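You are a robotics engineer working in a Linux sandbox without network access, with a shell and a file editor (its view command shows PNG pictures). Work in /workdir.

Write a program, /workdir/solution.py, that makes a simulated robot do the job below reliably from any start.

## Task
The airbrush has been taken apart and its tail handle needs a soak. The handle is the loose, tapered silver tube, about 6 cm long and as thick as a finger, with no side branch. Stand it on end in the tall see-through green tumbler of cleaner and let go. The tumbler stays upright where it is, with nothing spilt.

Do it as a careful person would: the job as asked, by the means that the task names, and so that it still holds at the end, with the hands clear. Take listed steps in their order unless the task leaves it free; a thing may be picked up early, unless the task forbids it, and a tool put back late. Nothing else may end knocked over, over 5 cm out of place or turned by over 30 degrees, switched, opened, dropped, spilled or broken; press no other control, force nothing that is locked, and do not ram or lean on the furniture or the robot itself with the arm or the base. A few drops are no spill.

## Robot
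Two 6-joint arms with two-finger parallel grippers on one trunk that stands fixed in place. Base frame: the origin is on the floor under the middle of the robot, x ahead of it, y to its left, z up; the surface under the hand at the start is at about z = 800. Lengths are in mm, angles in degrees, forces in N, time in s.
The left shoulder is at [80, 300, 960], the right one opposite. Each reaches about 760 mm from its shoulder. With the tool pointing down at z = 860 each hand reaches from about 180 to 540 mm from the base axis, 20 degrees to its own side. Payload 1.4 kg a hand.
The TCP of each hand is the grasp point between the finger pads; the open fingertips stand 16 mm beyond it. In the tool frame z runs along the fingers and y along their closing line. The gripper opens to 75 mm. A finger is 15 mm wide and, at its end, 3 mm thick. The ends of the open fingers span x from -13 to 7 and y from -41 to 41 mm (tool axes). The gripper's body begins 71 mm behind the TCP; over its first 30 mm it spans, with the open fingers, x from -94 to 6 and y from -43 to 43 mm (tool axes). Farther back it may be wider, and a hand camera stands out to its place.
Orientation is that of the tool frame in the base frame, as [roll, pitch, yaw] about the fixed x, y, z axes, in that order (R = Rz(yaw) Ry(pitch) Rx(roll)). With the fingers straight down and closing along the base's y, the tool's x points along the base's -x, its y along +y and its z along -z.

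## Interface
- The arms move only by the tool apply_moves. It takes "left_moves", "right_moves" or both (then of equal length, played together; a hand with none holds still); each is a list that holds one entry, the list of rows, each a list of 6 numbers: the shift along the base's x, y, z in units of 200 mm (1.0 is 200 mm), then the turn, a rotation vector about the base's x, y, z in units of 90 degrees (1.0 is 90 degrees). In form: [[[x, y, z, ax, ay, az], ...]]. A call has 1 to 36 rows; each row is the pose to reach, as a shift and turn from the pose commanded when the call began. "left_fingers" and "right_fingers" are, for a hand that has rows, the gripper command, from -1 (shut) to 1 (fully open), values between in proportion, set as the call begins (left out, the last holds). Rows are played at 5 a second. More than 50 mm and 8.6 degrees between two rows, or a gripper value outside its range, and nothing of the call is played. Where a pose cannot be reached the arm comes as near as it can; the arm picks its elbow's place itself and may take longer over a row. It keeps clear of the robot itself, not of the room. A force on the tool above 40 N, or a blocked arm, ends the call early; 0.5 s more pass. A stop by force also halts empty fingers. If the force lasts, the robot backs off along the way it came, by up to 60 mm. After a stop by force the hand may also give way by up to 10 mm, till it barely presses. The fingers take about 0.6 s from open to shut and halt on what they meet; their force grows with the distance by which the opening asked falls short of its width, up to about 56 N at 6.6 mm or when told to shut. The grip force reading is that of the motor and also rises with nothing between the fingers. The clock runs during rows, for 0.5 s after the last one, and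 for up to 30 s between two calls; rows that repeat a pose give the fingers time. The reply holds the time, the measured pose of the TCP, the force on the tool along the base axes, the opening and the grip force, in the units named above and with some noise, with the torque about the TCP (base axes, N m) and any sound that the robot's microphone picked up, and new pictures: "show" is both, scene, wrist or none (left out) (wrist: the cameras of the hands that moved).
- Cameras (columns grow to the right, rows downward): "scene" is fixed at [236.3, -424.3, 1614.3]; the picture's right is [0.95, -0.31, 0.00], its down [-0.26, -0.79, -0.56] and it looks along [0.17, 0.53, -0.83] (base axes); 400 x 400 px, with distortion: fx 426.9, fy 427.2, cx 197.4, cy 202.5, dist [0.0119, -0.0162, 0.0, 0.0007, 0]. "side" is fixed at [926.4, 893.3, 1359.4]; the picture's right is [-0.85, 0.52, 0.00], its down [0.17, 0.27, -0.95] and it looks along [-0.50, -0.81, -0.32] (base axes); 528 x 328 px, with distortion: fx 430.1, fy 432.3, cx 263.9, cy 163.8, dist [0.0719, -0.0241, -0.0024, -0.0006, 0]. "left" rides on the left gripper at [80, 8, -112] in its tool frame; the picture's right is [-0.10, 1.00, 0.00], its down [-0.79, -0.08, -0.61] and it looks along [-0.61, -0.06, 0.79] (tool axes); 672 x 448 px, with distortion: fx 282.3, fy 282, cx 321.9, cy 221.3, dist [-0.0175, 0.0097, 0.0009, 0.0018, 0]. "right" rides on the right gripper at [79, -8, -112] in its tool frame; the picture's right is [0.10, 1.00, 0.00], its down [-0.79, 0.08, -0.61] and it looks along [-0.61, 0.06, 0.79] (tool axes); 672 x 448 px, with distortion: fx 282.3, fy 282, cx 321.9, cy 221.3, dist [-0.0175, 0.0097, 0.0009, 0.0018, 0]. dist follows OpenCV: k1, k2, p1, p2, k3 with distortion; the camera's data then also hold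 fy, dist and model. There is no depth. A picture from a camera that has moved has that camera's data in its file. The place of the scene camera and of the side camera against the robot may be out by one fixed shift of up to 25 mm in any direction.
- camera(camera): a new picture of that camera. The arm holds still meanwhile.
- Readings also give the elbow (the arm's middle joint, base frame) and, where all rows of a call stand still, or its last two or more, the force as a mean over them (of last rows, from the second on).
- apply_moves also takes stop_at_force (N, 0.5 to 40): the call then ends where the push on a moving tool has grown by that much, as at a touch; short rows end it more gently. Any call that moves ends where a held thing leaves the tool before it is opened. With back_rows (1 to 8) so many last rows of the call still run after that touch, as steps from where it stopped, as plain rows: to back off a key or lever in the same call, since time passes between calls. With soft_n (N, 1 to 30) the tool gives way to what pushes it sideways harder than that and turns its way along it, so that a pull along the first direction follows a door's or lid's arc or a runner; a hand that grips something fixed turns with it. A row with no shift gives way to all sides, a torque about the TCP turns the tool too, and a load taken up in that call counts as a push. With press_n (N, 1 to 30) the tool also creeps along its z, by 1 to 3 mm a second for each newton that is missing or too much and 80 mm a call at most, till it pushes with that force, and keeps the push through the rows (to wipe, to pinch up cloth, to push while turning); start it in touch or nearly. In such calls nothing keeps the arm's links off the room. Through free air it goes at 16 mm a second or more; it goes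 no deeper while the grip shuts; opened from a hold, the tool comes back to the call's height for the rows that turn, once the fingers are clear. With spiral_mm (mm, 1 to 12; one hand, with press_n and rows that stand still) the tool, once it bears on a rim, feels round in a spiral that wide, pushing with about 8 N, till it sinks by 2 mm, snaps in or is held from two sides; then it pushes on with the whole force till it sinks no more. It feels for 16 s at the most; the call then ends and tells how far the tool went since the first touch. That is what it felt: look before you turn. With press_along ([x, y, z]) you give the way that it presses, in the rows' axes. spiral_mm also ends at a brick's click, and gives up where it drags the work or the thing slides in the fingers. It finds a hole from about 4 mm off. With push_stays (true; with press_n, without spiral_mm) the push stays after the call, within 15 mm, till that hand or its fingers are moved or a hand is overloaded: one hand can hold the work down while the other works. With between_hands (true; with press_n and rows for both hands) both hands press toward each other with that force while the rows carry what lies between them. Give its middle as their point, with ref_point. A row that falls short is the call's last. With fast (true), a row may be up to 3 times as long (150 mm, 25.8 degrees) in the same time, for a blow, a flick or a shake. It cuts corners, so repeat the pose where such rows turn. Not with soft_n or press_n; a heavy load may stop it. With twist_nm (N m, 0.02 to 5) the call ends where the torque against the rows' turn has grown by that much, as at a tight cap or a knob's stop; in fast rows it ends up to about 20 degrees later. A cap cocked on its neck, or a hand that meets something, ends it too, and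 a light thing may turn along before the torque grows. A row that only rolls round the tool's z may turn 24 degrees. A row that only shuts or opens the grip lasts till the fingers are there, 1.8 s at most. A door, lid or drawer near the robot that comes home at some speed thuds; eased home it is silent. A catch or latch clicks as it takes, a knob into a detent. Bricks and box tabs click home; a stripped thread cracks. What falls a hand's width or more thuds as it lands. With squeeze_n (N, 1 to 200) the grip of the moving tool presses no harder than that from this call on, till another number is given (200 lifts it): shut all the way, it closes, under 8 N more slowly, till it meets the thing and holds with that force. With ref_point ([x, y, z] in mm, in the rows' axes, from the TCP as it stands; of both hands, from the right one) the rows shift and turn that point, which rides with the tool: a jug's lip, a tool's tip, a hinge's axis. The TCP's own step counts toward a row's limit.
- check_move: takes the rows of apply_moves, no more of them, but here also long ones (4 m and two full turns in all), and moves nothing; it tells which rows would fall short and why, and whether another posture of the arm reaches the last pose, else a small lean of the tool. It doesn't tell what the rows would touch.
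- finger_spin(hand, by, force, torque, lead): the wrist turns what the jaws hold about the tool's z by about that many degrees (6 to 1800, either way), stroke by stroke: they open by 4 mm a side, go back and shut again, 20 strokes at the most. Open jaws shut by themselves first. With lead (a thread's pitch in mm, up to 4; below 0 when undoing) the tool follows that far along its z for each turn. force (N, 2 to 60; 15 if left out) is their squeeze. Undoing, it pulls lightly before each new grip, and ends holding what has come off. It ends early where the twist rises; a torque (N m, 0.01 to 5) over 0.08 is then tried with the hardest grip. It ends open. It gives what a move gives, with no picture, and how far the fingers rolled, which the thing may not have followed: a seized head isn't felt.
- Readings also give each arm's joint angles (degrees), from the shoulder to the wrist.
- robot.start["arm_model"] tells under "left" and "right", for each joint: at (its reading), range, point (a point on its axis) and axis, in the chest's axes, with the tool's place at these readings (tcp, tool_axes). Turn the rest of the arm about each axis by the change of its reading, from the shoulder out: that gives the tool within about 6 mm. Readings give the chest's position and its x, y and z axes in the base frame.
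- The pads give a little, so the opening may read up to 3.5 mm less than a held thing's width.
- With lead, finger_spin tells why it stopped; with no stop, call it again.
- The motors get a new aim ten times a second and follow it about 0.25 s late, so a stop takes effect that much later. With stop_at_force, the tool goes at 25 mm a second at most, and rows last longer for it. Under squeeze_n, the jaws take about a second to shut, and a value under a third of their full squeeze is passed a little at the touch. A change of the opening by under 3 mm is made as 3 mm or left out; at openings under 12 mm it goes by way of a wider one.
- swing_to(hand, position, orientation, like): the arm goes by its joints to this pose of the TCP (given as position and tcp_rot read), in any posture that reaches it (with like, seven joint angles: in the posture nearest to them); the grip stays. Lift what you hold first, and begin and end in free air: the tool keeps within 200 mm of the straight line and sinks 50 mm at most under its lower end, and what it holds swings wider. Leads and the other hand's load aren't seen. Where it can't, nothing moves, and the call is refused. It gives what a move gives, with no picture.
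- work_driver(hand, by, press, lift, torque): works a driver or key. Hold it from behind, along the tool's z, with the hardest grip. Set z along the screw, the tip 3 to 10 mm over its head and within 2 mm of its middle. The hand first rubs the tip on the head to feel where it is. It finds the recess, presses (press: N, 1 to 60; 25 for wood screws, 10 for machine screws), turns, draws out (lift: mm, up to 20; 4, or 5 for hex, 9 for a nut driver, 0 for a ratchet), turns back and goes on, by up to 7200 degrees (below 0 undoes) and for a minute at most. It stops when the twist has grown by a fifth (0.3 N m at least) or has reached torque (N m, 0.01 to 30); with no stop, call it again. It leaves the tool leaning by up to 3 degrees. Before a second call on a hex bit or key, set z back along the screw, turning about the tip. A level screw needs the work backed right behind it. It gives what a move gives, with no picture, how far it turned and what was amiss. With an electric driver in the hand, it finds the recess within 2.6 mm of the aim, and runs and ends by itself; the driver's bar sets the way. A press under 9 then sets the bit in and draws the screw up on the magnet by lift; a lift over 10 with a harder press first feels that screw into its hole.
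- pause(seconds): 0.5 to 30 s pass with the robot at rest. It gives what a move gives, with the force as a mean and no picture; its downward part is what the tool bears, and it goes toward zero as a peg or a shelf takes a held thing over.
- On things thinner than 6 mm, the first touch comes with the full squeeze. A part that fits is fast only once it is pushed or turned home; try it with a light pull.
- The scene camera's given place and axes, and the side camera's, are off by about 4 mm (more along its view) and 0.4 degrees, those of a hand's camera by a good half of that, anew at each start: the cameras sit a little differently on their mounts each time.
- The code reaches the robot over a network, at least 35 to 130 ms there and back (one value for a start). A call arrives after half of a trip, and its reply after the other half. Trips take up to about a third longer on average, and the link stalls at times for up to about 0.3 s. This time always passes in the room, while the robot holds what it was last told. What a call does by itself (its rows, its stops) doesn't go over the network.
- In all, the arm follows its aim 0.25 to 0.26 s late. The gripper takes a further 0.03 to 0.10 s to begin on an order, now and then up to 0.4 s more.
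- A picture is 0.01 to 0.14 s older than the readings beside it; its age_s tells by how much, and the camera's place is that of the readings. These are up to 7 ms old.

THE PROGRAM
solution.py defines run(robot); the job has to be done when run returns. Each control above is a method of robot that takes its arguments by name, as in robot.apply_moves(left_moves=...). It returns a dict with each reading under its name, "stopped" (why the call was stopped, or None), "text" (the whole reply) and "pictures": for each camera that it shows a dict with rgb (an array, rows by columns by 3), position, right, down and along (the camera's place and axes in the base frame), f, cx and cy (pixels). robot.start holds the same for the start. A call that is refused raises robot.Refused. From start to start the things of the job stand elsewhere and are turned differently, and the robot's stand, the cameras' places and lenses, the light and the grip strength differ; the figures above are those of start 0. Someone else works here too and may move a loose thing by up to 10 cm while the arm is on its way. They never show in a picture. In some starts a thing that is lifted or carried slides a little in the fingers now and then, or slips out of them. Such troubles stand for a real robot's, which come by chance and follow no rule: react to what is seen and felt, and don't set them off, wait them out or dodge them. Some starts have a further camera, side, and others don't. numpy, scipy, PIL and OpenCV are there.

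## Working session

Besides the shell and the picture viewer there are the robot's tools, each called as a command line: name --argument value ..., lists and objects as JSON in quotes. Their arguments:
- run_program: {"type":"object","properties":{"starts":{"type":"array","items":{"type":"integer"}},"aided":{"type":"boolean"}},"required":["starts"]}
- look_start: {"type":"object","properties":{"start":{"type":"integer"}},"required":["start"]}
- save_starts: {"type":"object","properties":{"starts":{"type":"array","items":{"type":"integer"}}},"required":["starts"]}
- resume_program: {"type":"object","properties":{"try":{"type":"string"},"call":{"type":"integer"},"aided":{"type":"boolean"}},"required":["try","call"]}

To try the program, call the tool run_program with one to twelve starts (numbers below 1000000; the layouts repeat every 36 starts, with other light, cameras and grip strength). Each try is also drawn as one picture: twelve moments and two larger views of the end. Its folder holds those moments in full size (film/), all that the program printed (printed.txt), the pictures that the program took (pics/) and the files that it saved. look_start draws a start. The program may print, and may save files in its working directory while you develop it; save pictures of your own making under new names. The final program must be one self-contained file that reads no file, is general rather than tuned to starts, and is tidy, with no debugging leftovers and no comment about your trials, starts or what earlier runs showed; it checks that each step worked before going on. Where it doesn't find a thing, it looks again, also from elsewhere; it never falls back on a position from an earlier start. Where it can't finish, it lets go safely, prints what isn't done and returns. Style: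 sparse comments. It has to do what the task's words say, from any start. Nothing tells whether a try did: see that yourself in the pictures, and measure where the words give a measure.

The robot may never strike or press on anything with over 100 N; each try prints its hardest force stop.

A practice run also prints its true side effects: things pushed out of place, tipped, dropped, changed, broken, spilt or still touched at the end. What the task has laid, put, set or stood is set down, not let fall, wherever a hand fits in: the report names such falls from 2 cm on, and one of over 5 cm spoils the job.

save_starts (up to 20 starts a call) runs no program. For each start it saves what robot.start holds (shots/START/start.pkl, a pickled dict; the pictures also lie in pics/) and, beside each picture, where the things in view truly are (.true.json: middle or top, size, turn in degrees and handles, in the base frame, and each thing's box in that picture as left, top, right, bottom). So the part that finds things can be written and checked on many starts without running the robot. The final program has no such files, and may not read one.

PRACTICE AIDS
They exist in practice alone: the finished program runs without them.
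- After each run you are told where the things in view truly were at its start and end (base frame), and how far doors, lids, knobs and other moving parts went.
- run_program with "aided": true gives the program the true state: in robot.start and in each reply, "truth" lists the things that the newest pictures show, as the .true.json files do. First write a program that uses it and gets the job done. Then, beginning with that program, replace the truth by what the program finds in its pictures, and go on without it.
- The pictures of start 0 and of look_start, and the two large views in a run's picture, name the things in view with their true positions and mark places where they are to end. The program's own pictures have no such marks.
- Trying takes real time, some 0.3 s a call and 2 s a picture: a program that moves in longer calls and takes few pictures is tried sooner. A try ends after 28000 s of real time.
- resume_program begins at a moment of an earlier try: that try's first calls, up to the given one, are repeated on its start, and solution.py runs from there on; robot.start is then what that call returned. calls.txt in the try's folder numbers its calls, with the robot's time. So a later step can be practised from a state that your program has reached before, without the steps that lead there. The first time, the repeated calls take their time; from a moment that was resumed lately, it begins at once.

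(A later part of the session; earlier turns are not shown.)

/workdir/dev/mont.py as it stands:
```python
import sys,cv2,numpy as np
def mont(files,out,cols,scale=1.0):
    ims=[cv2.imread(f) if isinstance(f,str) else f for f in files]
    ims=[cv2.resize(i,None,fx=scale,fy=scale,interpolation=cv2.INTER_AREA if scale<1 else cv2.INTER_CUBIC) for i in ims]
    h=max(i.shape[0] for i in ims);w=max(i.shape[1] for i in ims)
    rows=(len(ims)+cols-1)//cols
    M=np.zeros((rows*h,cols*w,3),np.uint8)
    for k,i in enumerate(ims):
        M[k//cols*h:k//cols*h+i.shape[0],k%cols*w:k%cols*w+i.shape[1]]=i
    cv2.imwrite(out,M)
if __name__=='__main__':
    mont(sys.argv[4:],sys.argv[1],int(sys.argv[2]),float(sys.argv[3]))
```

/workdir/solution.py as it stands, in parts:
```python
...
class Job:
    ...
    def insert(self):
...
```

View /workdir/runs/024_start25/film.png

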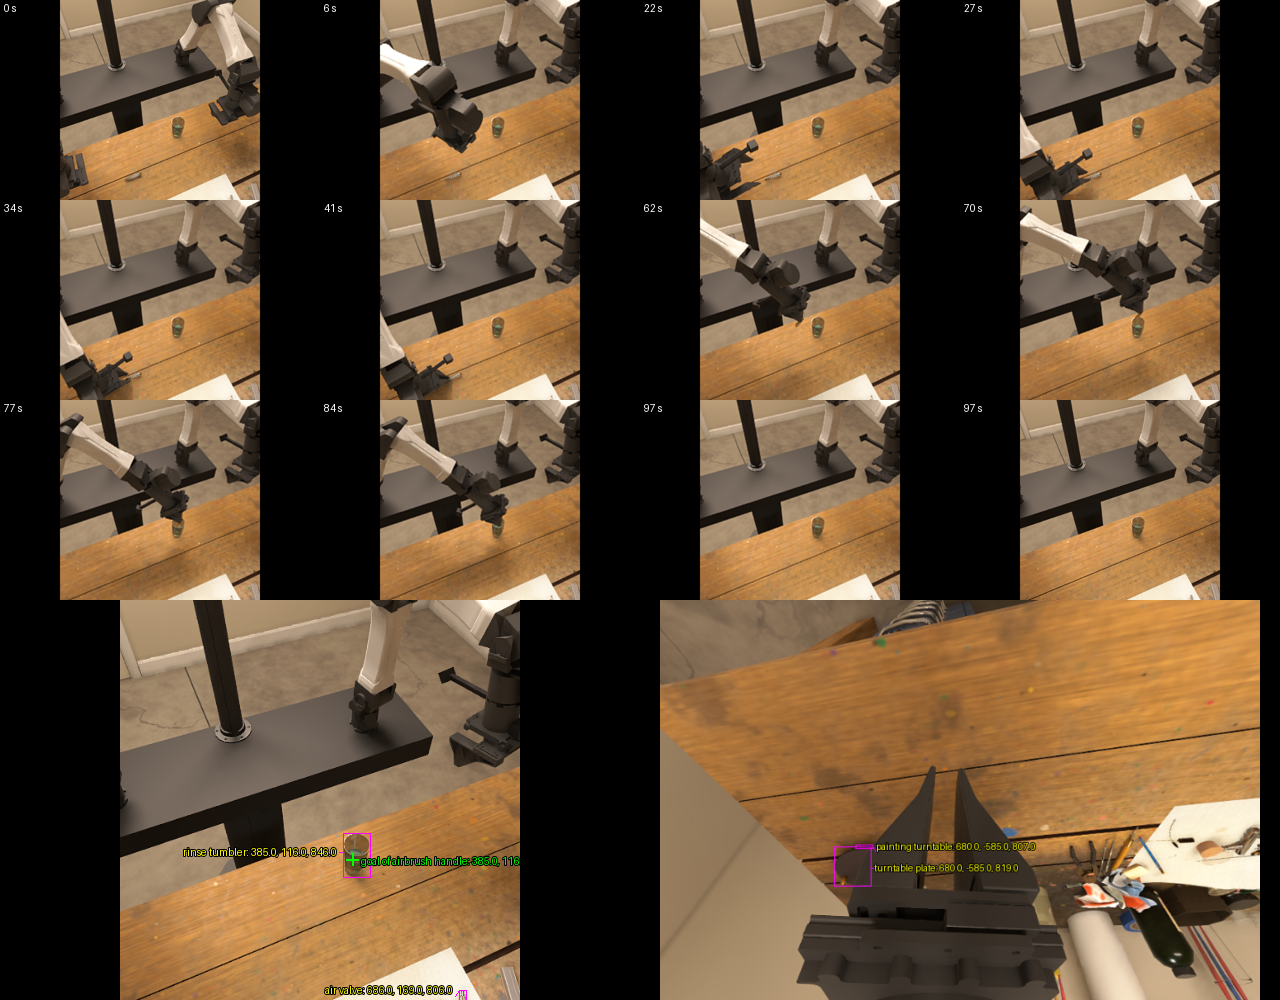

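```bash
cd /workdir && md5sum solution.py runs/025_start35/solution.py runs/024_start18/solution.py && grep -l Setback runs/02[45]_*/printed.txt; python3 - <<'EOF'
import glob,os,cv2,sys
sys.path.insert(0,'dev')
from mont import mont
ims=[]
for s in range(26,36):
    p=max(glob.glob(f'runs/025_start{s}/pics/*.png'),key=lambda p:int(os.path.basename(p).split('_')[0]))
    im=cv2.imread(p)[85:235,325:465].copy(); cv2.putText(im,str(s),(2,11),0,.4,(255,255,255),1); ims.append(im)
mont(ims,'view/final.png',5,2.2)
EOF
```

```text
14faa05ef3b28113b017613dae14525e  solution.py
14faa05ef3b28113b017613dae14525e  runs/025_start35/solution.py
14faa05ef3b28113b017613dae14525e  runs/024_start18/solution.py
```

View /workdir/view/final.png

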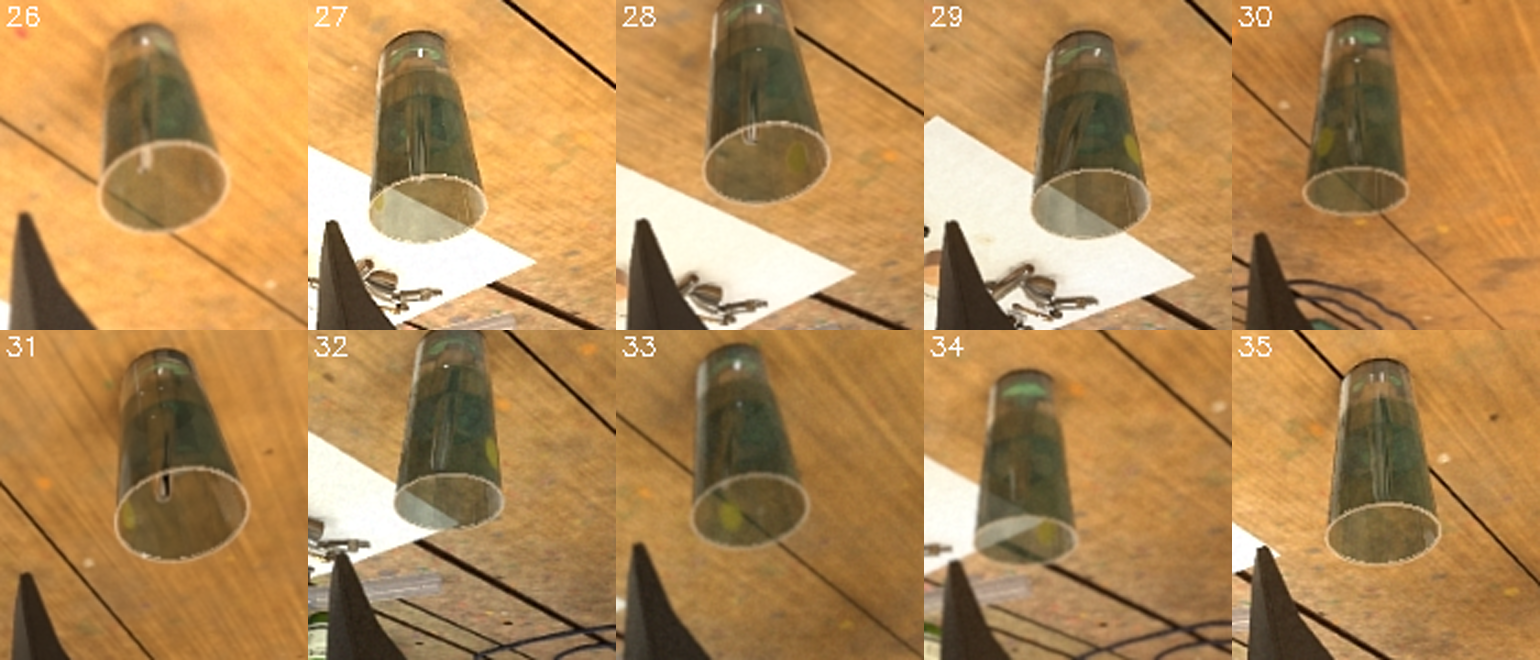

